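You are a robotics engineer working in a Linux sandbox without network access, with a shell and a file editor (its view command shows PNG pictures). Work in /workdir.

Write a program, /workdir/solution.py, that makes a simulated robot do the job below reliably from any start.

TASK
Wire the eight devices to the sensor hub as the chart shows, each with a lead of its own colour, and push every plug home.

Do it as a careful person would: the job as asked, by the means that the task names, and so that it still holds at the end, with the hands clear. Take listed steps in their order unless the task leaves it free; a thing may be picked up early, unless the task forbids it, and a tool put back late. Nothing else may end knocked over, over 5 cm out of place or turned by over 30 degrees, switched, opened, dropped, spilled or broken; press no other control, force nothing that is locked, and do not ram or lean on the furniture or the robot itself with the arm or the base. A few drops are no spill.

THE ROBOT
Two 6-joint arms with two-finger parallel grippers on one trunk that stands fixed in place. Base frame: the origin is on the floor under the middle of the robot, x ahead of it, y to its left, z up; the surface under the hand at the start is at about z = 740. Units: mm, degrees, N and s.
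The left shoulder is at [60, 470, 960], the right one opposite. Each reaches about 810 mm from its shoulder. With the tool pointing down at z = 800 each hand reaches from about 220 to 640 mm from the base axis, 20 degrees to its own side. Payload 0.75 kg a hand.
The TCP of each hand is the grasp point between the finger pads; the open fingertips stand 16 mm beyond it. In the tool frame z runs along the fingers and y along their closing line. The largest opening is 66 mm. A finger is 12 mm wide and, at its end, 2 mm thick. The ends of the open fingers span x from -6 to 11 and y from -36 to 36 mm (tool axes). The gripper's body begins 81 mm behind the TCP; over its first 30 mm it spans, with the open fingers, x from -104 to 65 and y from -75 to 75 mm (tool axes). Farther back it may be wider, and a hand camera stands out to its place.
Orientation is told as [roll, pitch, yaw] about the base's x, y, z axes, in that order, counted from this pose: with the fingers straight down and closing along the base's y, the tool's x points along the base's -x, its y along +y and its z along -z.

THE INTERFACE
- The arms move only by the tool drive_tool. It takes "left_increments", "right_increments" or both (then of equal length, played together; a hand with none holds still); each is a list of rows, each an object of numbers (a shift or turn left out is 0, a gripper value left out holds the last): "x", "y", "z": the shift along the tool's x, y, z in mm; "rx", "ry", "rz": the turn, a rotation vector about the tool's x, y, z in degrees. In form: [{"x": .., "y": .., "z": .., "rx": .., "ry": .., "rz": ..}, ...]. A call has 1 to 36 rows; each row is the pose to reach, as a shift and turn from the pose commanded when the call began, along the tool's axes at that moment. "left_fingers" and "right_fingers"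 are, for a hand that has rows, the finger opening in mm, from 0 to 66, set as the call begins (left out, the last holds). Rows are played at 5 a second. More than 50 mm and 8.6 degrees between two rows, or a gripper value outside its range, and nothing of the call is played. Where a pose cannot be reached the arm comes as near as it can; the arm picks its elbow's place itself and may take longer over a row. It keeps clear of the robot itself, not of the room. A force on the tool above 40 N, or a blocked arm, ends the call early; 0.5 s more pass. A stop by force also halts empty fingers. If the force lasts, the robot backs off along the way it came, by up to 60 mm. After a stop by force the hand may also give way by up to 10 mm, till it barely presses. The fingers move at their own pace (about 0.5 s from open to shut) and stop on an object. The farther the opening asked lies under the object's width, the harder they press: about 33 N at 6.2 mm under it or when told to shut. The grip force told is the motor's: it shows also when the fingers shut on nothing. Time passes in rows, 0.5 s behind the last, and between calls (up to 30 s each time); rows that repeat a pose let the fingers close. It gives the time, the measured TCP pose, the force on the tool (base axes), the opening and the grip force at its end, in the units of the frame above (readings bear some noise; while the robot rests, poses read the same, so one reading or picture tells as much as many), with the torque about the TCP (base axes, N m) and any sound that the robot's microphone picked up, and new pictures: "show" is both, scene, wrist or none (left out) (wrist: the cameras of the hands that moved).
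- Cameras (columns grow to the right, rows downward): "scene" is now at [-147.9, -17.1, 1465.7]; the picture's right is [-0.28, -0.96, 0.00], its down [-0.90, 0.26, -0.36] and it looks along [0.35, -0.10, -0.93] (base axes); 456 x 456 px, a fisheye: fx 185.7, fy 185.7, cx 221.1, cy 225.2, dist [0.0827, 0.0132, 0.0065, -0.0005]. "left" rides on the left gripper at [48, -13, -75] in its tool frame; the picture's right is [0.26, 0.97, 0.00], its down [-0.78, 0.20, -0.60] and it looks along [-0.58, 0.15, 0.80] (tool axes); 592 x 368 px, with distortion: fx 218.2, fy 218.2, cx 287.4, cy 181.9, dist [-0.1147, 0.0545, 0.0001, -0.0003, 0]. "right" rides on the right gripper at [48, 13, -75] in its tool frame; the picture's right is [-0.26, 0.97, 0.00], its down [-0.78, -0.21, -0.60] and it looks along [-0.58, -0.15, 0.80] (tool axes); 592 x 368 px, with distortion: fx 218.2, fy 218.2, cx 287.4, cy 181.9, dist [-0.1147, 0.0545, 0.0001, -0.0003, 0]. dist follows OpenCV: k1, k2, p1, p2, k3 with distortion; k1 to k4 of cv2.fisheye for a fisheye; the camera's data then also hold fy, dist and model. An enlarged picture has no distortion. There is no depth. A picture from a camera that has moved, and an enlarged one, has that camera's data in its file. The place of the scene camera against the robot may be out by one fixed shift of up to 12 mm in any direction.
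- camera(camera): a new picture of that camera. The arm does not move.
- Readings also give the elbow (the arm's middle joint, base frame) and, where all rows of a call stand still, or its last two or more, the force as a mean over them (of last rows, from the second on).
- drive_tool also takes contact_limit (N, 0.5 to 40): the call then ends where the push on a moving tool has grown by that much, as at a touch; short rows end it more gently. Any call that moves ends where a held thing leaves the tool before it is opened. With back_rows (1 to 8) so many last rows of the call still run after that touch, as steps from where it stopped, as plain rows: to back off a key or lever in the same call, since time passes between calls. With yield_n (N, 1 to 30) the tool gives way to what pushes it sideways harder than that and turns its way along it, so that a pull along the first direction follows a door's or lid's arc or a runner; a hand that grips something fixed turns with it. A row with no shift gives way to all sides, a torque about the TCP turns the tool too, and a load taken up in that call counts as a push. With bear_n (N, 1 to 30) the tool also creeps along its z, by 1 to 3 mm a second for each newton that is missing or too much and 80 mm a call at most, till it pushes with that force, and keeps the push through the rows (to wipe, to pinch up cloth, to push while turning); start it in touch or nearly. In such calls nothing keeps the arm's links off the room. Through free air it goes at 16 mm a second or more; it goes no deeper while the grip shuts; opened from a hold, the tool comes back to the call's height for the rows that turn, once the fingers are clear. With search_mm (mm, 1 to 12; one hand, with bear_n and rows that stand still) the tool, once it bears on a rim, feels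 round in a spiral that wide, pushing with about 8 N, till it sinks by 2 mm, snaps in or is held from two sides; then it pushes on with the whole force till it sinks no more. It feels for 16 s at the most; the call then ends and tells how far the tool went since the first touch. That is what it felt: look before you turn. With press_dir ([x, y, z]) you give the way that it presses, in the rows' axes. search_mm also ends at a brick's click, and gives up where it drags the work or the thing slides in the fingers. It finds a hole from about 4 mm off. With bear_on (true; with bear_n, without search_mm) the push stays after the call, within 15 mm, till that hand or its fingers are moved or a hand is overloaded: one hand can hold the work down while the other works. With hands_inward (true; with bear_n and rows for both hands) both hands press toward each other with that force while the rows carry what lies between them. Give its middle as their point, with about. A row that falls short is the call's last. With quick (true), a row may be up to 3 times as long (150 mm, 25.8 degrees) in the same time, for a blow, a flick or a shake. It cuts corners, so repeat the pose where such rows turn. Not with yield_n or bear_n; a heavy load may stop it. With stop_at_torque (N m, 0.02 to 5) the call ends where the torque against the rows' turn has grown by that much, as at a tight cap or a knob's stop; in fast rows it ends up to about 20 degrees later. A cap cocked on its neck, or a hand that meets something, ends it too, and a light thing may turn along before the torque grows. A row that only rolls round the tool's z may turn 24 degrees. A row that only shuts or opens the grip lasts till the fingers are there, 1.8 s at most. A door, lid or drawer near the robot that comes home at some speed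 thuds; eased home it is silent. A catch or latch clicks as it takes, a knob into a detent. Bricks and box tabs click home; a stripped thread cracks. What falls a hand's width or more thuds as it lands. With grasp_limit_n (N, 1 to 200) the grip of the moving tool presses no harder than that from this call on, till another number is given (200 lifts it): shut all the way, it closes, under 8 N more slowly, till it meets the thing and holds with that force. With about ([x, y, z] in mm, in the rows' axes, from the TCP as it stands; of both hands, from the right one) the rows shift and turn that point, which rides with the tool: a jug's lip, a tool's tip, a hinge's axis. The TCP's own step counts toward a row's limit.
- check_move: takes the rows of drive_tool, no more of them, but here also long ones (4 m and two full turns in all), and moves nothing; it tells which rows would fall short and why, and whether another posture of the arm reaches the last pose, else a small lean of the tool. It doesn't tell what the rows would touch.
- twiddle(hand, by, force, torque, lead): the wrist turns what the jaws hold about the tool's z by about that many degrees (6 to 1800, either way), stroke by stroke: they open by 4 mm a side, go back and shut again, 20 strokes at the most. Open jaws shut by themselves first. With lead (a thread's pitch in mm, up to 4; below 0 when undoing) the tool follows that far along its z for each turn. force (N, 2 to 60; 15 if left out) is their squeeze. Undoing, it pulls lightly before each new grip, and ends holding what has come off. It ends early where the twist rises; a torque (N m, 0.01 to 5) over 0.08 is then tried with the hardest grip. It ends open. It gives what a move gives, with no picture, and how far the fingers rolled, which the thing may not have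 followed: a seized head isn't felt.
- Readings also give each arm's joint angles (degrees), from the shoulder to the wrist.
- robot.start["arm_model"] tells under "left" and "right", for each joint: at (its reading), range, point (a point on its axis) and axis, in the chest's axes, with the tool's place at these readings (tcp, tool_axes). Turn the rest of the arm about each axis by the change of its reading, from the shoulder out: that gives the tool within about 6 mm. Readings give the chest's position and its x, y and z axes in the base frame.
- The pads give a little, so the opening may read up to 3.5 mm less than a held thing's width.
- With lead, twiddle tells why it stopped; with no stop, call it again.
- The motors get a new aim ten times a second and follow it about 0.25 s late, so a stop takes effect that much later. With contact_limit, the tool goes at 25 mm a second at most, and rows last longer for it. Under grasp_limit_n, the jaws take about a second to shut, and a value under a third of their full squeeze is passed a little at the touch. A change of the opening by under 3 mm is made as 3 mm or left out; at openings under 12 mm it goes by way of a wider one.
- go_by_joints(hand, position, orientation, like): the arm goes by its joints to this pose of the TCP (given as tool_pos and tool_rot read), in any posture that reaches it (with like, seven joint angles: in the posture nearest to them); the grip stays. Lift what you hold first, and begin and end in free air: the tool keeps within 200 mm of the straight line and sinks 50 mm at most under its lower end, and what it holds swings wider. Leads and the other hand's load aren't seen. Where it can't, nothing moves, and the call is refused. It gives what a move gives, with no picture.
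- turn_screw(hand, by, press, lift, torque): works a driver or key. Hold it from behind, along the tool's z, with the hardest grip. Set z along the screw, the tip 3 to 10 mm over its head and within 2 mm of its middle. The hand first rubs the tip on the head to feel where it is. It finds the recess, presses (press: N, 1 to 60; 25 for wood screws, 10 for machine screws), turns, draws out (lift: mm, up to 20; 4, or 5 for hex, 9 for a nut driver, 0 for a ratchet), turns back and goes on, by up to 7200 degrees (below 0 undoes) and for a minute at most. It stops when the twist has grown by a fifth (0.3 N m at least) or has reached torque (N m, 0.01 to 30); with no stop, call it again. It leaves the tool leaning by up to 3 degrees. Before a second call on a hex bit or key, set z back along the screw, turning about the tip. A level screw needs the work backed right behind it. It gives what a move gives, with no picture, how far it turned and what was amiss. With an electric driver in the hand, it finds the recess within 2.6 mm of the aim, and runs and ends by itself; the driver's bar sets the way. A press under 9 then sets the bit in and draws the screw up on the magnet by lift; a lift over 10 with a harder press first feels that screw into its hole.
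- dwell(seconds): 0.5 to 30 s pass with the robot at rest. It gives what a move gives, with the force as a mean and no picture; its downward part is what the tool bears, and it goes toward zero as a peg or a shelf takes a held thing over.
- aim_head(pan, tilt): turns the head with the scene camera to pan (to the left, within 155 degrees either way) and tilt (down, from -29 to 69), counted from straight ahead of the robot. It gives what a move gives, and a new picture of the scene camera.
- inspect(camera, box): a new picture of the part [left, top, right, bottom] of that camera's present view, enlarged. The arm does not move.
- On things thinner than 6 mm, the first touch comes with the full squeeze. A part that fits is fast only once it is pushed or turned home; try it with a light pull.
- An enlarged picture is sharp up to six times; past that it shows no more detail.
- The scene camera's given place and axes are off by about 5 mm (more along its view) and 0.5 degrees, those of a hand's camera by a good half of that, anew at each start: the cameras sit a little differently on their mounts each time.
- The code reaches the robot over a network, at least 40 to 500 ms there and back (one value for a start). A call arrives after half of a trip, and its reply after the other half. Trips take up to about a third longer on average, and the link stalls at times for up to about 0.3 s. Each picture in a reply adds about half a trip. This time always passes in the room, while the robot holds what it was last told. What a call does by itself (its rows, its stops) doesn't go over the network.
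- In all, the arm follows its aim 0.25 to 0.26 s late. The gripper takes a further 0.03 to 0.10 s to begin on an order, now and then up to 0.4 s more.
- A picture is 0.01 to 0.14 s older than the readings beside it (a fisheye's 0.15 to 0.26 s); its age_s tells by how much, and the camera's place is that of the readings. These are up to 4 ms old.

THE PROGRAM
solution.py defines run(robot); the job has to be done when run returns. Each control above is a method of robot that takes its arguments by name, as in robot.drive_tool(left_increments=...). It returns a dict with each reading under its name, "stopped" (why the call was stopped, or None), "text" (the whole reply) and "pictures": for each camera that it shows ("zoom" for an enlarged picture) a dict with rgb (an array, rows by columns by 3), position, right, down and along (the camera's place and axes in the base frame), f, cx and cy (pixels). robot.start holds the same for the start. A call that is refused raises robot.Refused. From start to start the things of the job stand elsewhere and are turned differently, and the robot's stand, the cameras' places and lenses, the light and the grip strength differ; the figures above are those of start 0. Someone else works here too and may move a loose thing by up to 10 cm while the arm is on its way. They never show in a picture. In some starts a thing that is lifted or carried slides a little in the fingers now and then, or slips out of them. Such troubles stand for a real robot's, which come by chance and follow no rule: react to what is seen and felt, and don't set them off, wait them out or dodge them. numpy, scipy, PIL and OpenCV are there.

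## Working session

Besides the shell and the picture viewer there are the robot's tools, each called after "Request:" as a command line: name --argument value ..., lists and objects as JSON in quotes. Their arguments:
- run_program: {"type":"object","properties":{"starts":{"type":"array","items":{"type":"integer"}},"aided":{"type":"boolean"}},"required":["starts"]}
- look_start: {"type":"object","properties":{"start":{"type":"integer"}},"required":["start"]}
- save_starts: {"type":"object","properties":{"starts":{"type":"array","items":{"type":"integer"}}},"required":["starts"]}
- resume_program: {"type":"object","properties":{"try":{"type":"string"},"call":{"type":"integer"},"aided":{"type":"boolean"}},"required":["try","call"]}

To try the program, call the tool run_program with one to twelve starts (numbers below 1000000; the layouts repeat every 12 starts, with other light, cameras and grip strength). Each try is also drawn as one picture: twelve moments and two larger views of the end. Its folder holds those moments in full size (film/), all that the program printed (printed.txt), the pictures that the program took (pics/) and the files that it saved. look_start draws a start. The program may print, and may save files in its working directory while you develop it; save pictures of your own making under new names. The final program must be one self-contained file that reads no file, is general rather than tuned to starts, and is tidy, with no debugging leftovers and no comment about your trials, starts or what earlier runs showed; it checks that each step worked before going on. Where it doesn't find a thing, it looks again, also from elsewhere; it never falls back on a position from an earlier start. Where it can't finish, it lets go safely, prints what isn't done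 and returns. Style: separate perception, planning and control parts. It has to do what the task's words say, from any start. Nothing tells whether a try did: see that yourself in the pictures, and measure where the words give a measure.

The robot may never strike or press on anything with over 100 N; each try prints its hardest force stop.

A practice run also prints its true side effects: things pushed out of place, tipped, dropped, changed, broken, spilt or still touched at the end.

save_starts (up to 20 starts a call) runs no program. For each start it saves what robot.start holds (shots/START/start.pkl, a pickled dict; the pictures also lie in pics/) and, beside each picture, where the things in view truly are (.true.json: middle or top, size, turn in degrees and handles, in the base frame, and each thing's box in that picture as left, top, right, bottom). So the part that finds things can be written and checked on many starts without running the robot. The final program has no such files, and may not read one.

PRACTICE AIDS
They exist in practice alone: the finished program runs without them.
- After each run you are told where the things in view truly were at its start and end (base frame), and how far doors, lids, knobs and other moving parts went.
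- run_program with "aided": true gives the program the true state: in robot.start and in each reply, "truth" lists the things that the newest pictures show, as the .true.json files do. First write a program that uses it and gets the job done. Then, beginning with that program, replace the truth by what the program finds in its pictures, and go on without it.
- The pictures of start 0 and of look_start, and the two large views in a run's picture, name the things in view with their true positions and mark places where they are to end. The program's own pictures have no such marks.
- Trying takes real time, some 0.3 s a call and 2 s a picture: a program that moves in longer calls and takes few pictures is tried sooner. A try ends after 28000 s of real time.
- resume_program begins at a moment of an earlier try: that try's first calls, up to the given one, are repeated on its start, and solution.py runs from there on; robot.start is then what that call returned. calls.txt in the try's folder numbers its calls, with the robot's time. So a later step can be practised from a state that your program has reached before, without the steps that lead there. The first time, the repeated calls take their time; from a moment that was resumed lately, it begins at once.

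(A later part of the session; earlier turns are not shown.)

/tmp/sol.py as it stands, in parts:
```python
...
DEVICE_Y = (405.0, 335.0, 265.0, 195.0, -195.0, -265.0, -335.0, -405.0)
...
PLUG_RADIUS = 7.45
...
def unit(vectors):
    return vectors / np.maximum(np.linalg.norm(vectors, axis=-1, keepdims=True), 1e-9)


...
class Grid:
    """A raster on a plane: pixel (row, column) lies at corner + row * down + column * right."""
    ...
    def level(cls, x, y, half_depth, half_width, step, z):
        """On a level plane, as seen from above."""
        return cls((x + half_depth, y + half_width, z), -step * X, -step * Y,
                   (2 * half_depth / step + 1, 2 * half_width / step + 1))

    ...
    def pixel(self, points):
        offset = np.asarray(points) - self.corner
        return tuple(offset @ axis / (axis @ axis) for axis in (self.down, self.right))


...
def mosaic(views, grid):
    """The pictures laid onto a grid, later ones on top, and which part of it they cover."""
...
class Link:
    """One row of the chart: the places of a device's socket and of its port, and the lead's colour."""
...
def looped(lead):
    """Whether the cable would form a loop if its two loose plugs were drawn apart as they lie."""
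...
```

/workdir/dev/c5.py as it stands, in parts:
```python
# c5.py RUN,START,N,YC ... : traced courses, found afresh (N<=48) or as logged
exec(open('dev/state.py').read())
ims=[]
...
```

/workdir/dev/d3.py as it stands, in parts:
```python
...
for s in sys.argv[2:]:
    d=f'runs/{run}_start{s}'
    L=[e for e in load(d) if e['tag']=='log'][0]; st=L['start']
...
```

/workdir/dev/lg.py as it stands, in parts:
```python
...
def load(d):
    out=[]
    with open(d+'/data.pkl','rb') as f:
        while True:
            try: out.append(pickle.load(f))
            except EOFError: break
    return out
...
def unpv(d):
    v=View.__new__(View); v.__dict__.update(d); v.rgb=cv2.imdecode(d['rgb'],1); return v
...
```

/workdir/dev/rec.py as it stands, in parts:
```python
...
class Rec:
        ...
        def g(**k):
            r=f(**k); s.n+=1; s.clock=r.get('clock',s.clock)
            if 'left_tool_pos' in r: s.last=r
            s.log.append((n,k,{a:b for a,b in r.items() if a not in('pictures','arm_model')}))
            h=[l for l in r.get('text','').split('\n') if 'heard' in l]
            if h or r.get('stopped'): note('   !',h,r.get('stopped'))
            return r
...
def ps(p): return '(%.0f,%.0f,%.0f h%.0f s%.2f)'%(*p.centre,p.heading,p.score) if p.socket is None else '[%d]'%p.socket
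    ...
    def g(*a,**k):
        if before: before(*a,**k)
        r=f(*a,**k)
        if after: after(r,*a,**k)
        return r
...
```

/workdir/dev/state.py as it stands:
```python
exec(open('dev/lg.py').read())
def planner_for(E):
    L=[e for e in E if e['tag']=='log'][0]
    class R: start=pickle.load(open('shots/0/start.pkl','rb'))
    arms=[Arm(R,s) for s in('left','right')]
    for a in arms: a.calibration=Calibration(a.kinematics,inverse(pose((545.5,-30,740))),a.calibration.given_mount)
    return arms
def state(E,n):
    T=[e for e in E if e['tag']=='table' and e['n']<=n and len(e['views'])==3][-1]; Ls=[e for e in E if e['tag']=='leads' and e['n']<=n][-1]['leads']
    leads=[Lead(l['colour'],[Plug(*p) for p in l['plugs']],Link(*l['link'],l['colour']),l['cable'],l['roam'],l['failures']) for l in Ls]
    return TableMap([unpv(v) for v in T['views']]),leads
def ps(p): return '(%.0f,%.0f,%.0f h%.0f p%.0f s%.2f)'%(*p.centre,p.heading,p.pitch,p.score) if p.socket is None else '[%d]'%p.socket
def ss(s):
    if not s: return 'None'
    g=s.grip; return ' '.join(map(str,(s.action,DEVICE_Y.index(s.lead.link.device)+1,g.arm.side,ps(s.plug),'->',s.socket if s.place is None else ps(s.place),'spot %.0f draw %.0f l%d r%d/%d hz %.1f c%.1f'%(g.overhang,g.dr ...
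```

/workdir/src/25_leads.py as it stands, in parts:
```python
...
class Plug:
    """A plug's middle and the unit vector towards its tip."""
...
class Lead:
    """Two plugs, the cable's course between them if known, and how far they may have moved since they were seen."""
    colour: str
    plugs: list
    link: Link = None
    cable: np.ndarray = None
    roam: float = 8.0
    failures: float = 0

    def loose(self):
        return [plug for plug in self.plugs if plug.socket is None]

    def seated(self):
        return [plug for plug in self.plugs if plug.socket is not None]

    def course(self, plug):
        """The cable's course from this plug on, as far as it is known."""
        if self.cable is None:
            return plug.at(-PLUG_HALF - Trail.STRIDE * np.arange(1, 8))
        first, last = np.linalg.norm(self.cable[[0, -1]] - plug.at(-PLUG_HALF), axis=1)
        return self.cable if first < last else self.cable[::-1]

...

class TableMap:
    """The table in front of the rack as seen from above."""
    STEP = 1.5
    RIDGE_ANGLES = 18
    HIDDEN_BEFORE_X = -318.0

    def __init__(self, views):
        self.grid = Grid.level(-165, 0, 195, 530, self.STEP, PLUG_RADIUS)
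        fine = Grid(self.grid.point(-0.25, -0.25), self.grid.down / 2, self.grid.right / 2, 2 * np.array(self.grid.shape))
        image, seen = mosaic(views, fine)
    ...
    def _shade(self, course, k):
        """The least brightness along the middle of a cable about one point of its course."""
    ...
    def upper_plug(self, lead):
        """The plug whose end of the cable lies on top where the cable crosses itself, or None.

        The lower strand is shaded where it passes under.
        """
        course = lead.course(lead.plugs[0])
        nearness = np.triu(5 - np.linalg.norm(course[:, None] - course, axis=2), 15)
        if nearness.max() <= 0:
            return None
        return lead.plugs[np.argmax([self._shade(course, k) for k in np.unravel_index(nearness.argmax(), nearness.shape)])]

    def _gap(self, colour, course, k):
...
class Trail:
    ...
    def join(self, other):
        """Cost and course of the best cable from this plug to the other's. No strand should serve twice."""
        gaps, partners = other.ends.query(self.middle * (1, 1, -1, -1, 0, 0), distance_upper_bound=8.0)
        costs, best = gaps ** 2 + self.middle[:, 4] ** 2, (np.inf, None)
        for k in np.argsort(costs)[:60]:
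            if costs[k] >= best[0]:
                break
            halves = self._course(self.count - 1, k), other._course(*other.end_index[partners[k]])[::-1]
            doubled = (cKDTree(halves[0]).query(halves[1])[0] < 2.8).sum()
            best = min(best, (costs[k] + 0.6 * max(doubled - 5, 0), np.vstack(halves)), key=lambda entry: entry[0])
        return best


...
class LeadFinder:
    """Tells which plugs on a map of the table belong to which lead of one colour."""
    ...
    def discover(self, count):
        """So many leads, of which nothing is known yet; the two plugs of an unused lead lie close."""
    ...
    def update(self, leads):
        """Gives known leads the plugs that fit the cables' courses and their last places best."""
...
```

View /tmp/m.png

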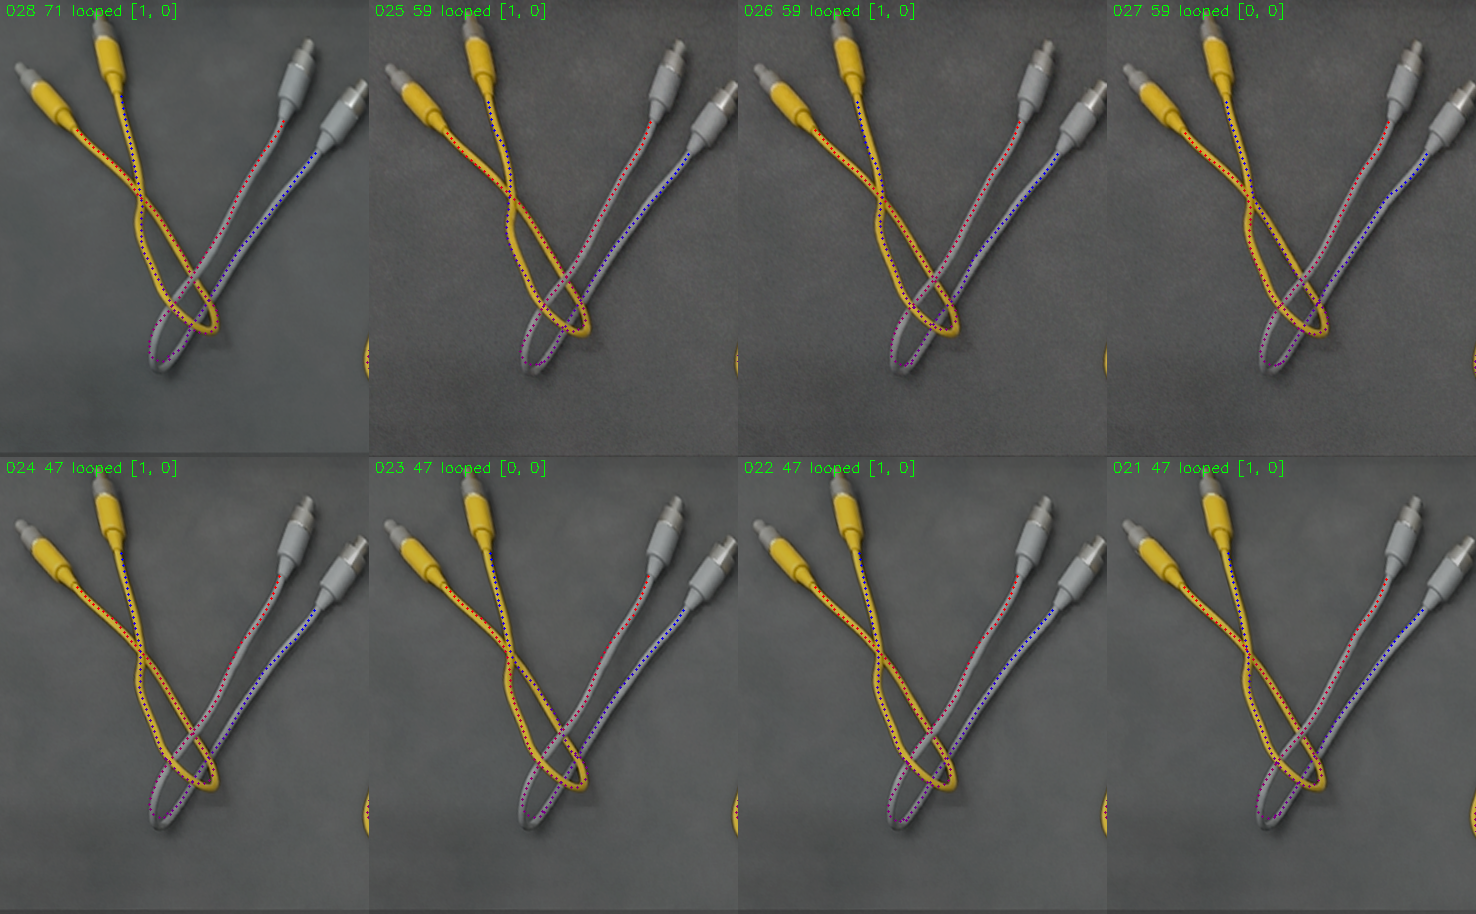

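```bash
cd /workdir; python - <<'E'
s=open('src/25_leads.py').read()
def rep(a,b):
    global s
    assert s.count(a)==1,a; s=s.replace(a,b)
rep('''class TableMap:
''','''def self_contact(course, reach):
    """The two indices at which a course comes nearest to itself, if that is within reach; else None."""
    nearness = np.triu(reach - np.linalg.norm(course[:, None] - course, axis=2), 15)
    return np.unravel_index(nearness.argmax(), nearness.shape) if nearness.max() > 0 else None


def straightest(course):
    """A course that meets itself can go on by either strand: this takes the straighter way."""
    i, j = self_contact(course, 3.5) or (0, 0)
    if i < 5 or j + 5 >= len(course):
        return course
    a, b, c, d = (unit(course[k + way] - course[k]) for k in (i, j) for way in (-5, 5))
    return course if a @ b + c @ d <= a @ c + b @ d else np.vstack([course[:i], course[i:j + 1][::-1], course[j + 1:]])


class TableMap:
''')
rep('''        nearness = np.triu(5 - np.linalg.norm(course[:, None] - course, axis=2), 15)
        if nearness.max() <= 0:
            return None
        return lead.plugs[np.argmax([self._shade(course, k) for k in np.unravel_index(nearness.argmax(), nearness.shape)])]
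''','''        contact = self_contact(course, 5.0)
        return contact and lead.plugs[np.argmax([self._shade(course, k) for k in contact])]
''')
rep("np.vstack(halves)), key=lambda entry: entry[0])","straightest(np.vstack(halves))), key=lambda entry: entry[0])")
open('src/25_leads.py','w').write(s)
E
bash dev/mk.sh dev/rec.py >/dev/null
cat > dev/c6.py <<'E'
# regression of the tracer against the logged results: c6.py RUN stride starts...
exec(open('dev/state.py').read())
import time
run,stride=sys.argv[1],int(sys.argv[2]); ims=[]; tot=0; lens=[]; t0=time.time(); nm=0
for s in sys.argv[3:]:
    E=load(f'runs/{run}_start{s}'); Ts=[e for e in E if e['tag']=='table' and len(e['views'])==3]
    for e in Ts[1::stride]:
        after=[x for x in E if x['tag']=='leads' and x['n']==e['n']]
        if not after or not e['leads']: continue
        mk=lambda Ls:[Lead(l['colour'],[Plug(*p) for p in l['plugs']],Link(*l['link'],l['colour']),l['cable'],l['roam'],l['failures']) for l in Ls]
        old,new=mk(after[0]['leads']),mk(e['leads'])
        for o,n in zip(old,new):
            for k in (0,1):
                if o.plugs[k].socket is not None: n.plugs[k]=o.plugs[k]
                elif n.plugs[k].socket is not None: n.plugs[k].socket=None
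        T=TableMap([unpv(v) for v in e['views']]); nm+=1
        for c in T.plugs:
            ls=[l for l in new if l.colour==c and l.loose()]
            if ls: LeadFinder(T,c).update(ls)
        for o,n in zip(old,new):
            if not o.loose(): continue
            tot+=1
            if n.cable is not None and len(n.loose())==2: lens.append(len(n.cable))
            diff=(o.cable is None)!=(n.cable is None) or (o.cable is not None and (max(cKDTree(o.cable).query(n.cable)[0].max(),cKDTree(n.cable).query(o.cable)[0].max())>9 and n.cable[:,0].min()>-318 or looped(o)!=looped(n))) or max(np.linalg.norm(a.centre-b.centre) for a,b in zip(o.plugs,n.plugs))>5
            if diff:
                y=np.mean([p.centre[1] for p in n.plugs]); g=Grid.level(-165,y,160,150,1.05,PLUG_RADIUS); im=mosaic(T.views,g)[0]
                im=np.clip(200*(im/min(255,np.percentile(im,99.7)))**0.8,0,255).astype(np.uint8)[...,::-1].copy()
                for l,col,r in ((o,(0,0,255),2),(n,(255,0,0),1)):
                    for p in ([] if l.cable is None else l.cable): cv2.circle(im,tuple(int(v) for v in g.pixel(p)[::-1]),r,col,-1)
                    for p in l.plugs: cv2.circle(im,tuple(int(v) for v in g.pixel(p.centre)[::-1]),3+3*r,col,1)
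                cv2.putText(im,'%s %d L%d %d>%d'%(s,e['n'],DEVICE_Y.index(o.link.device)+1,looped(o),looped(n)),(5,15),0,.5,(0,255,0)); ims.append(im[:300,:280])
print(nm,'maps',tot,'leads',len(ims),'differ',time.time()-t0,np.percentile(lens,[0,1,3,10,50,90,99,100]))
ims=ims[:25]
while len(ims)%5 or not ims: ims.append(np.zeros((300,280,3),np.uint8))
cv2.imwrite('/tmp/m_%s.png'%sys.argv[3],np.vstack([np.hstack(ims[i:i+5]) for i in range(0,len(ims),5)]))
E
python - <<'E'
exec(open('/workdir/dev/state.py').read().replace("dev/lg.py","/workdir/dev/lg.py"))
for r,s in (('028',71),('025',59),('026',59),('027',59),('024',47),('023',47),('022',47),('021',47)):
    T,_=state(load(f'/workdir/runs/{r}_start{s}'),48); L=[l for c in T.plugs for l in LeadFinder(T,c).discover(4)]
    print(r,s,[(ps(T.upper_plug(l)),len(l.cable)) for l in L if looped(l)],[len(l.cable) for l in L])
E
(OMP_NUM_THREADS=1 timeout 560 python dev/c6.py 028 3 66 67 68 69 70 72 & OMP_NUM_THREADS=1 timeout 560 python dev/c6.py 028 3 73 74 75 76 77; wait)
```

```text
028 71 [('(-56,412,7 h11 p-0 s0.84)', 91), ('(-94,-158,7 h-20 p-0 s0.90)', 104)] [103, 91, 104, 103, 101, 100, 95, 103]
025 59 [('(-96,-158,7 h-20 p-0 s0.90)', 105), ('(-58,410,7 h11 p-0 s0.85)', 89)] [102, 103, 105, 89, 101, 96, 99, 104]
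026 59 [('(-96,-158,7 h-20 p-0 s0.90)', 104), ('(-58,410,7 h11 p-0 s0.85)', 89)] [104, 89, 103, 103, 101, 102, 96, 104]
027 59 [('(-96,-158,7 h-20 p-0 s0.90)', 104)] [104, 104, 104, 90, 100, 96, 104, 101]
024 47 [('(-56,412,7 h11 p-0 s0.85)', 88)] [102, 104, 103, 88, 101, 100, 95, 105]
023 47 [('(-56,412,7 h11 p-0 s0.85)', 90)] [102, 105, 103, 90, 102, 94, 100, 105]
022 47 [('(-56,412,7 h11 p-0 s0.85)', 89)] [102, 103, 103, 89, 102, 100, 96, 104]
021 47 [('(-56,412,7 h11 p-0 s0.85)', 89), ('(-94,-158,7 h-20 p-0 s0.89)', 104)] [102, 104, 89, 104, 101, 95, 105, 101]
87 maps 571 leads 1 differ 308.9410116672516 [ 98.  99. 100. 100. 102. 105. 105. 106.]
107 maps 615 leads 0 differ 362.65086102485657 [ 97.  98.  99. 100. 102. 105. 106. 107.]
```

```bash
cd /workdir && ls && ls dev | head -100 && wc -l src/* && cat src/40_control.py
```

```text
__pycache__
dev
pics
runs
shots
solution.py
src
start0
a1.py
a10.py
a2.py
a3.py
a4.py
a5.py
a6.py
a7.py
a8.py
a9.py
b1.py
b2.py
b3.py
b4.py
b5.py
b6.py
b7.py
b8.py
b9.py
base.py
c1.py
c2.py
c3.py
c4.py
c5.py
c6.py
cam.py
cross.pkl
ctl.py
d1.py
d2.py
d3.py
d4.py
draw.py
e1.py
e2.py
exp1.py
exp2.py
exp3.py
f1.py
f2.py
f3.py
g1.py
g2.py
h1.py
h2.py
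h3.py
hoist.py
k1.py
k2.py
k3.py
k4.py
kin.py
lg.py
mk.sh
mkres.py
mock.py
mock2.py
mont.py
n1.py
rec.py
res.py
rp.py
rp1.py
rp2.py
rp3.py
s1.py
s2.py
s3.py
show.py
solution_v7dev.py
src_v1
src_v2
src_v3
src_v4
src_v5
src_v6
src_v7
src_v7b
st.sh
state.py
t1.py
t2.py
t3.py
t4.py
t5.py
t6.py
t7.py
t8.py
t9.py
u1.py
u2.py
u3.py
v1.py
x1.py
x2.py
    52 src/00_head.py
   183 src/10_geometry.py
   103 src/15_arm.py
   187 src/20_rack.py
   476 src/25_leads.py
   165 src/28_close.py
   425 src/30_plan.py
   468 src/40_control.py
   159 src/50_job.py
  2218 total
# ======================================================================================
# Control: the arms and the head
# ======================================================================================

def between(start, goal, pace, turn_pace=7.0):
    """Poses on the straight way from start to goal, ending with the goal."""
    change = difference(goal, start)
    count = max(1, math.ceil(np.linalg.norm(change[:3]) / pace), math.ceil(np.linalg.norm(change[3:]) / turn_pace))
    return [pose(start[:3, 3] + change[:3] * k / count, turn(change[3:] * k / count) @ start[:3, :3])
            for k in range(1, count + 1)]


class Joints:
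    """Commands that make up for the sag, the friction and the softness of an arm's joints."""
    SAG = np.array([0, 0.7, 0.25, 0, 0, 0])
    FRICTION = np.array([0.23, 0.15, 0.07, 0, 0, 0])
    LOADED_FRICTION = np.array([0, 0.55, 0.55, 0, 0, 0])
    STIFFNESS = np.array([1.2, 4.6, 4.5, 1.0, 2.3, 0.6])

    def __init__(self, kinematics):
        self.kinematics = kinematics
        self.trim, self.sense, self.last = np.zeros(6), np.zeros(6), None

    def slacken(self, joints):
        """Takes it that the arm rests here, with no joint pulling either way."""
        self.sense, self.last = np.zeros(6), joints + self.trim

    def follow(self, joints):
        """Notes which way each joint turns to get here."""
        motion = joints + self.trim - self.last
        turning = np.abs(motion) > 0.02
        self.sense = np.where(turning, np.sign(motion), self.sense)
        self.last = self.last + motion * turning

    def strive(self, joints, way):
        """Takes it that each joint pulls as it does when the tool moves this way."""
        self.sense = np.sign(np.linalg.solve(self.kinematics.jacobian(joints), np.r_[way, 0, 0, 0]))

    def command(self, joints, force=np.zeros(3), point=np.zeros(3)):
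        """The pose to command for these joint angles and for a force on a point, in the base frame."""
        loads = self.kinematics.loads(joints)
        _, points, axes = self.kinematics.chain(joints)
        torques = (np.cross(point - points, force) * axes).sum(1) / 1000
        friction = self.FRICTION + self.LOADED_FRICTION * np.abs(loads)
        return self.kinematics.forward(joints + self.trim - self.SAG * loads + self.sense * friction + torques / self.STIFFNESS)

    def learn(self, joints, miss):
        """Trims the first three joints by most of what the tool missed its goal by."""
        error = np.linalg.solve(self.kinematics.jacobian(joints)[:3, :3], miss)
        self.trim[:3] = np.clip(self.trim[:3] + 0.7 * np.clip(error, -0.8, 0.8), -1.5, 1.5)


class Arm:
    """One arm with its gripper and camera, moved by true poses in the rack frame."""
    LONGEST_LEAD, FULL_SQUEEZE = 84.0, 200.0

    def __init__(self, robot, side):
        start = robot.start
        self.robot, self.side, self.sign = robot, side, 1 if side == 'left' else -1
        self.kinematics = Kinematics(start['arm_model'][side], pose(start['chest position'], np.transpose(start['chest axes'])))
        self._read(start)
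        self.motors = Joints(self.kinematics)
        self.motors.slacken(self.joints)
        self.aim, self.aim_known, self.snapped = self.reading, False, False
        self.wide_view = View(start['pictures'][side])
        self.calibration = Calibration(self.kinematics, np.eye(4), inverse(self.reading) @ self.wide_view.pose)
        self.rest = pose((200, 470 * self.sign, 1000), FINGERS_DOWN)

    def _read(self, reply):
        rotation = Rotation.from_euler('xyz', reply[f'{self.side}_tool_rot'], degrees=True).as_matrix()
        self.reading = pose(reply[f'{self.side}_tool_pos'], rotation @ FINGERS_DOWN)
        told = np.array(reply[f'{self.side}_joint angles'], float)[self.kinematics.used]
        exact = self.kinematics.solve(self.reading, told)
        self.joints = told if exact is None or np.abs(exact - told).max() > 3 else exact
        self.width = reply[f'{self.side}_gripper_width']
        self.force = np.array(reply[f'{self.side}_ft_force'])

    @property
    def tool(self):
        return self.calibration.tool(self.joints)

    def _call(self, control, **arguments):
        try:
            reply = control(**arguments)
        except self.robot.Refused as refusal:
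            raise Trouble(f'the {self.side} arm refused a move ({refusal})') from refusal
        self._read(reply)
        return reply

    def _drive(self, aims, fingers=None, squeeze=FULL_SQUEEZE):
        options = {} if fingers is None else {f'{self.side}_fingers': float(fingers), 'grasp_limit_n': squeeze}
        for first in range(0, len(aims), 36):
            part = aims[first:first + 36]
            rows = [dict(zip(('x', 'y', 'z', 'rx', 'ry', 'rz'), difference(inverse(self.aim) @ aim, np.eye(4)).tolist()))
                    for aim in part]
            reply = self._call(self.robot.drive_tool, **{f'{self.side}_increments': rows}, **options)
            self.snapped |= 'snap' in reply['text']
            self.aim, options = part[-1], {}
            if reply['stopped']:
                self.aim, self.aim_known = self.reading, False
                self.motors.slacken(self.joints)
                raise Trouble(f'the {self.side} arm was stopped ({reply["stopped"]})')

    def _joints_at(self, tool, near):
        joints = self.calibration.joints(tool, near)
        if joints is None or (joints < self.kinematics.limits[:, 0]).any() or (joints > self.kinematics.limits[:, 1]).any():
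            raise Trouble(f'the {self.side} arm cannot reach a pose')
        self.motors.follow(joints)
        return joints

    def move(self, *goals, pace=40.0, fingers=None, hold=1, learn=False):
        """Goes through the goals in straight lines; gives the shift by which it missed the last.

        A move that is to learn from that miss has to end gently and in free air.
        """
        joints, tool, aims = self.joints, self.tool, [self.aim]
        for goal in goals:
            for waypoint in between(tool, goal, 30.0, 10.0):
                joints = self._joints_at(waypoint, joints)
            aims += between(aims[-1], self.motors.command(joints), pace)
            tool = goal
        self._drive(aims[1:] + aims[-1:] * hold, fingers)
        miss = tool[:3, 3] - self.tool[:3, 3]
        if learn:
            self.motors.learn(joints, miss @ self.calibration.base[:3, :3])
        return miss

    def press(self, steps, point):
        """Plays (pose, force) steps: a point of the tool frame pushes into the rack with that force.

        The shoulder's upright joint is soft, and a command too far ahead of the tool counts as
        a blocked arm. Where that threatens, a side force takes some of the load off this joint.
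        """
        to_base, aims = inverse(self.calibration.base), [self.aim]
        for tool, force in steps:
            joints = self._joints_at(tool, self.joints)
            self.motors.strive(joints, to_base[:3, 0])
            for side in np.arange(0, 14, 0.5):
                aim = self.motors.command(joints, to_base[:3, :3] @ (force, -self.sign * side, 0), apply(to_base @ tool, point))
                if np.linalg.norm(aim[:3, 3] - self.kinematics.forward(joints)[:3, 3]) < self.LONGEST_LEAD:
                    break
            aims += between(aims[-1], aim, 40.0)
        self._drive(aims[1:] + aims[-1:])

    def relax(self):
        """Stays where it is without pushing any way."""
        self.motors.slacken(self.joints)
        aims = between(self.aim, self.motors.command(self.joints), 20.0, 3.0)
        self._drive(aims + aims[-1:])

    def set_fingers(self, width, squeeze=FULL_SQUEEZE):
        self._drive([self.aim] * 3, width, squeeze)

    def park(self):
        """Goes to rest beside the table, out of the head camera's way."""
        with contextlib.suppress(Trouble):
            self._drive(between(self.aim, self.rest, 45.0, 8.0))
        if not self.aim_known or np.linalg.norm(self.reading[:3, 3] - self.rest[:3, 3]) > 40:
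            self._call(self.robot.go_by_joints, hand=self.side, position=self.rest[:3, 3].tolist(), orientation=[0, 0, 0],
                       like=np.insert(self.kinematics.solve(self.rest, self.kinematics.home), 2, 0.0).tolist())
        self.aim, self.aim_known = self.rest, True
        self.motors.slacken(self.joints)

    def picture(self):
        """The whole picture of the hand's camera, as the readings place it."""
        return View(self.robot.camera(camera=self.side)['pictures'][self.side])

    def look(self, points, margin):
        """An enlarged view of these points of the rack frame."""
        wide = copy.copy(self.wide_view)
        wide.pose = self.tool @ self.calibration.mount
        return self.calibration.place(enlarge(self.robot, self.side, wide, points, margin), self.joints)


def enlarge(robot, camera, wide, points, margin):
    """An enlarged picture of what a camera's wide view shows of the points."""
    pixels, size = wide.project(points).reshape(-1, 2), np.array(wide.rgb.shape[1::-1])
    low, high = np.clip(pixels.min(0) - margin, 0, size - 20), np.clip(pixels.max(0) + margin, 20, size)
    return View(robot.inspect(camera=camera, box=[int(v) for v in (*low, *high)])['pictures']['zoom'])


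class Head:
    """The head camera, which keeps its aim once it has found the rack."""
    AIMS = ((0, 50), (0, 42), (15, 50), (-15, 50), (0, 58))

    def __init__(self, robot):
        self.robot, self.wide, self.frame = robot, None, None

    def look(self, points, margin=4):
        return enlarge(self.robot, 'scene', self.wide.moved(self.frame), points, margin).moved(self.frame)

    def find_rack(self, pan, tilt):
        """Aims the head and fixes the rack frame; gives the Face and the links of the chart."""
        self.wide = View(self.robot.aim_head(pan=pan, tilt=tilt)['pictures']['scene'])
        rough = find_hub(enlarge(self.robot, 'scene', self.wide, [(450, 350, 740), (680, -350, 840), (680, 350, 840)], 4))
        if rough is None:
            raise Trouble('the hub is not in view')
        self.frame = inverse(rough)
        views = [self.look([(0, y + dy, z) for dy in (-165, 165) for z in (20, 110)]) for y in (290, -290, 0)]
        views = [view.moved(rough) for view in views]
        self.frame = fit_head(views, rough)
        if self.frame is None:
            raise Trouble('the sockets are not in view')
        views = [view.moved(self.frame) for view in views]
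        chart = [self.look([(CHART_X, y + dy, z) for dy in (-160, 160) for z in (160, 310)]) for y in (150, -150)]
        return Face(views), read_chart(chart + views)

    def base(self):
        """The robot's base frame in the rack frame, roughly."""
        rack = inverse(self.frame)
        return inverse(pose((*rack[:2, 3], TABLE_Z), turn(turn_vector(rack[:3, :3]) * Z)))

    def table(self):
        """A new map of the table, with the row of sockets."""
        return TableMap([self.look([(x, y + dy, z) for x, z in ((-325, 0), (0, 56)) for dy in (-175, 175)], 1)
                         for y in (345, -345, 0)])


# ======================================================================================
# Control: handling the plugs
# ======================================================================================

class Hand:
    """What one arm does with plugs."""
    CARRY_Z, RELEASE_Z = 78.0, 18.0
    LIGHT_SQUEEZE = 5.0
    SIGHTING_POSES = ((-110, 380, 120, 0, 22, 0), (-75, 240, 100, -25, 25, 0), (-55, 170, 90, 0, 25, 0),
                      (-130, 60, 90, -15, 28, 0), (-65, 10, 100, 0, 25, 33), (-100, 150, 160, 0, 25, 20),
                      (-115, 230, 90, 20, 22, 0), (-60, 340, 95, 0, 22, 0))
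    ENTRY = ((0, 0), (2.5, 0), (2.5, 0), (2.5, 0), (3, 3), (4, 6), (5, 9))
    PUSHES = ((14, 0), (17.5, 0), (20, 0), (22.5, 0), (25, 0), (23, 2), (23, 4), (26, 1), (27, 0))
    FIRM_PUSHES = (6, 12, 17, 21)

    def __init__(self, arm):
        self.arm, self.held, self.grip, self.sideways = arm, None, None, []

    def calibrate(self, face, base):
        """Looks at the rack from several poses to learn where the hand truly is."""
        arm, sign = self.arm, self.arm.sign
        arm.calibration = calibration = Calibration(arm.kinematics, base, arm.calibration.given_mount)
        for x, y, z, heading, lean, roll in self.SIGHTING_POSES:
            tool = pose((x, sign * y, z), tool_rotation(sign * heading, lean, -sign * roll))
            while calibration.posture(tool)[0] > 565:
                tool = shifted(tool, 10 * sign * Y)
            arm.move(tool, hold=2)
            view = arm.picture()
            matches = face.match(calibration.place(view, arm.joints))
            if matches:
                calibration.sights.append((view, arm.joints, *matches))
                calibration.fit()
        arm.park()
        if len(calibration.sights) < 4:
            raise Trouble(f'the {arm.side} hand does not see the rack')

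    def overview(self, y):
        """A map of a part of the table from the hand's camera."""
        views = []
        for x, z, lean, near, far in ((-272, 215, 0, -325, -175), (-186, 230, 15, -185, 0)):
            self.arm.move(pose((x, y, z), tool_rotation(0, lean)), hold=2)
            views.append(self.arm.look([(x, y + dy, 0) for x in (near, far) for dy in (-150, 150)], 0))
        self.arm.park()
        return TableMap(views)

    def holds(self):
        """Whether the fingers are shut on the plug, or on its cable if that is what they took."""
        return self.held is not None and (11.5 if self.grip.overhang < 1 else 1.0) < self.arm.width < 16.5

    def _look_at(self, plug, margin, *others):
        ends = plug.at(np.array([-31.0, 30.0]))
        return self.arm.look([*(ends + 8 * Y), *(ends - 8 * Y), *others], margin)

    def approach(self, plug, grip, table, colour):
        """Goes above a plug on the table and measures it from there. One that is fetched by its cable may be hidden."""
        tool, self.grip = grip.on(plug), grip
        self.arm.move(backed(tool, 110), backed(tool, 70), backed(tool, 58), fingers=OPENING, hold=2, learn=True)
        seen = grip.overhang < 60 and locate(self._look_at(plug, 20), table, plug, colour)
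        if seen:
            was_propped = plug.propped
            plug.centre, plug.axis = seen.centre, seen.axis if grip.overhang < PLUG_HALF else plug.axis
            if plug.propped and not was_propped:
                raise Propped('a plug rests on its tip')
        elif grip.overhang < 1:
            raise NoPlug('a plug is not where it was seen')

    def take(self, plug):
        """Takes hold of the plug that was approached.

        A cable is held so lightly that a wired one, if caught with it, slips before its plug comes out.
        """
        arm, tool = self.arm, self.grip.on(plug)
        arm.move(backed(tool, 30), backed(tool, 20), learn=True)
        self._touch_down(tool, (12, 8, 4, 0) if plug.propped else (12, 8, 4, 0, -2, -4))
        held = plug.moved(inverse(arm.tool))
        self._shut(Plug(held.centre * (1, 0, 1), unit(held.axis * (1, 0, 1))))
        if arm.width < 11.5:
            arm.set_fingers(0, self.LIGHT_SQUEEZE)

    def lift(self, plug):
        """Lifts the plug that was taken, after drawing it out from under whatever covers it."""
        tool = self.grip.on(plug)
        if self.grip.draw:
            plug.centre = plug.centre + self.grip.pull(plug)
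            self.arm.move(shifted(tool, 6 * Z), shifted(self.grip.on(plug), 6 * Z), pace=8)
            tool = self.grip.on(plug)
        self.arm.move(backed(tool, 15), self._above(tool), pace=20)

    def drag(self, place, height):
        """Drags the cable that was taken at this height over the table and lets go."""
        start, goal = shifted(self.arm.tool, height * Z), shifted(self.grip.on(place), height * Z)
        self.arm.move(start, shifted(goal, (start[0, 3] - goal[0, 3]) * X), goal, pace=15)
        self.let_go()

    def take_seated(self, socket, grip):
        """Takes hold of a plug that sits in a socket, but not all the way."""
        self.grip = grip
        tool = holding(grip.held(), socket_point(socket) + 0.7 * SEAT_DEPTH * X, grip.socket_roll)
        self.arm.move(backed(tool, 110), backed(tool, 45), backed(tool, 30), fingers=OPENING, hold=2, learn=True)
        self.arm.move(backed(tool, 20), backed(tool, 12), pace=10, learn=True)
        self.arm.move(tool, pace=10)
        self._shut(grip.held())

    def push(self):
        """Pushes the plug that was taken in its socket home and lets go."""
        for force in self.FIRM_PUSHES:
            self._push(force)
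        self.let_go()

    def draw_out(self):
        """Pulls the plug that was taken in its socket straight out."""
        self.arm.move(shifted(self.arm.tool, -30 * X), pace=10)

    def _touch_down(self, tool, heights):
        """Lowers the open fingers in short steps till they touch, which must not be well above this pose."""
        arm, idle = self.arm, self.arm.force[2]
        for height in heights:
            arm.move(backed(tool, height))
            if arm.force[2] > idle + 3.5:
                break
        if arm.tool[2, 3] > tool[2, 3] + 4.5:
            raise Trouble('the fingers landed on something')
        if arm.force[2] > idle + 8:
            arm.move(shifted(arm.tool, 0.3 * Z))

    def _shut(self, held):
        self.held = held
        self.arm.set_fingers(0)
        if not self.holds():
            raise (Trouble if self.grip.overhang > 1 or self.arm.width > 1 else NoPlug)('the fingers missed a plug')

    def _above(self, tool):
        """The pose at carrying height that lies back along the fingers from a pose at the table."""
        return backed(tool, (self.CARRY_Z + self.grip.overhang / 2 - PLUG_RADIUS) / -tool[2, 2])

    def _tip(self):
        return apply(self.arm.tool, self.held.at(PLUG_HALF))

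    def _carry(self, *goals):
        """Draws the lifted plug clear of the rack and takes it through the goals; gives the miss at the last."""
        clear = shifted(self.arm.tool, min(-55 - self._tip()[0], 0) * X)
        miss = self.arm.move(clear, *goals, pace=25, hold=2, learn=True)
        if not self.holds():
            raise Trouble('a plug slipped out of the fingers')
        return np.linalg.norm(miss)

    def _sight(self, socket):
        """Measures the held plug anew; gives the hole's offset as the hand sees it.

        A plug can slide and tip between the fingers, but sideways it sits where the others did.
        """
        tool, leeway = self.arm.tool, 0.5 if len(self.sideways) > 1 else 1.0
        self.held.centre[1], self.held.axis[1] = np.median(self.sideways or [(0, 0)], 0)
        guess = self.held.moved(tool)
        view = self._look_at(guess, 5, socket_point(socket) + 10 * Z)
        near, far = (fit_plug(view, guess, np.cross(guess.axis, tool[:3, 1]), spread)
                     for spread in ((2, leeway, 1.2, 1, 2), (6, leeway, 3, 1, 7)))
        seen = far if far.score > near.score + 0.03 else near
        if seen.score > 0.45:
            self.held = seen.moved(inverse(tool))
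        if seen.score > 0.62:
            self.sideways.append((self.held.centre[1], self.held.axis[1]))
        hole = find_hole(view, socket, self.held.moved(tool))
        return np.zeros(2) if hole is None else hole

    def _holds_well(self, seated):
        """Whether the plug sits so in the fingers that the hand can get to the pose that seats it."""
        meant = self.grip.held()
        return (self.holds() and abs((self.held.centre - meant.centre) @ meant.axis) < 7 and lean_for(self.held) < self.grip.lean + 10
                and np.isfinite(strain(self.arm, seated, 590)) and not hits_rack(seated, -3))

    def seat(self, socket):
        """Brings the held plug to the socket, finds the hole, pushes the plug home and lets go."""
        arm, search = self.arm, HoleSearch()

        def at(depth, offset=(0, 0)):
            return holding(self.held, socket_point(socket) + (depth, *offset), self.grip.socket_roll)

        if self._carry(at(-55, (0, self.CARRY_Z - SOCKET_Z)), at(-34, (0, 4)), at(-24), at(-16)) > 8:
            raise Trouble('a cable holds the hand back')
        for _ in range(5):
            hole = self._sight(socket)
            aim = hole + search.best()
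            if not self._holds_well(at(SEAT_DEPTH)):
                raise Trouble('a plug has shifted in the fingers')
            for depth in (-9, -5, -2.5):
                if np.abs(arm.move(at(depth, aim), learn=True)[1:]).max() < 0.5 and depth > -9:
                    break
            arm.press([(at(depth, aim), force) for depth, force in self.ENTRY], self.held.at(PLUG_HALF))
            entry = self._tip() - socket_point(socket)
            entered = self._push_home()
            arm.relax()
            if arm.snapped:
                return self.let_go()
            if not entered:
                search.missed(entry[1:] - hole)
            arm.move(at(-22, aim), at(-15, aim), learn=True)
        raise Trouble('a plug does not go into its socket')

    def _push_home(self):
        """Pushes ever harder, at last with some rocking, till the plug is heard to snap in.

        Tells whether it had entered the hole at all.
        """
        arm, force = self.arm, self.ENTRY[-1][1]
        for wanted, rocking in self.PUSHES:
            depth = self._tip()[0]
            if arm.snapped or depth > SEAT_DEPTH + 6:
                break
            if depth < np.interp(wanted, (14, 20), (3.0, 5.7)):
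                return False
            force = min(wanted, force + 35 - np.linalg.norm(arm.force))
            self._push(force, rocking)
        return True

    def _push(self, force, rocking=0.0):
        tool = holding(self.held, self._tip() + X, self.grip.socket_roll, rocking)
        self.arm.press([(tool, force)] * 2, self.held.at(PLUG_HALF))

    def let_go(self):
        """Opens the fingers a little and draws them away. A stop by force halts the fingers, too."""
        arm, self.held = self.arm, None
        for _ in range(5):
            with contextlib.suppress(Trouble):
                arm.relax()
            with contextlib.suppress(Trouble):
                arm.set_fingers(OPENING)
            if arm.width > OPENING - 3:
                break
        arm.move(backed(arm.tool, 20), backed(arm.tool, 70), pace=20)

    def lay(self, place):
        """Brings the held plug down and lets go, with the fingers still above whatever lies there.

        A plug that dangles is trailed backwards as it comes down.
        """
        tool, trail = self.grip.on(place), 0.3 * self.grip.overhang * place.axis
        self._carry(shifted(self._above(tool), trail), shifted(tool, 35 * Z + trail / 2), shifted(tool, self.RELEASE_Z * Z))
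        self.let_go()

    def abandon(self, place):
        """Ends a step that went wrong: a plug that is still in the fingers goes back to this place, if one is given."""
        with contextlib.suppress(Trouble):
            if place and self.holds() and not self.arm.snapped:
                self.arm.relax()
                return self.lay(place)
        with contextlib.suppress(Trouble):
            self.let_go()
```

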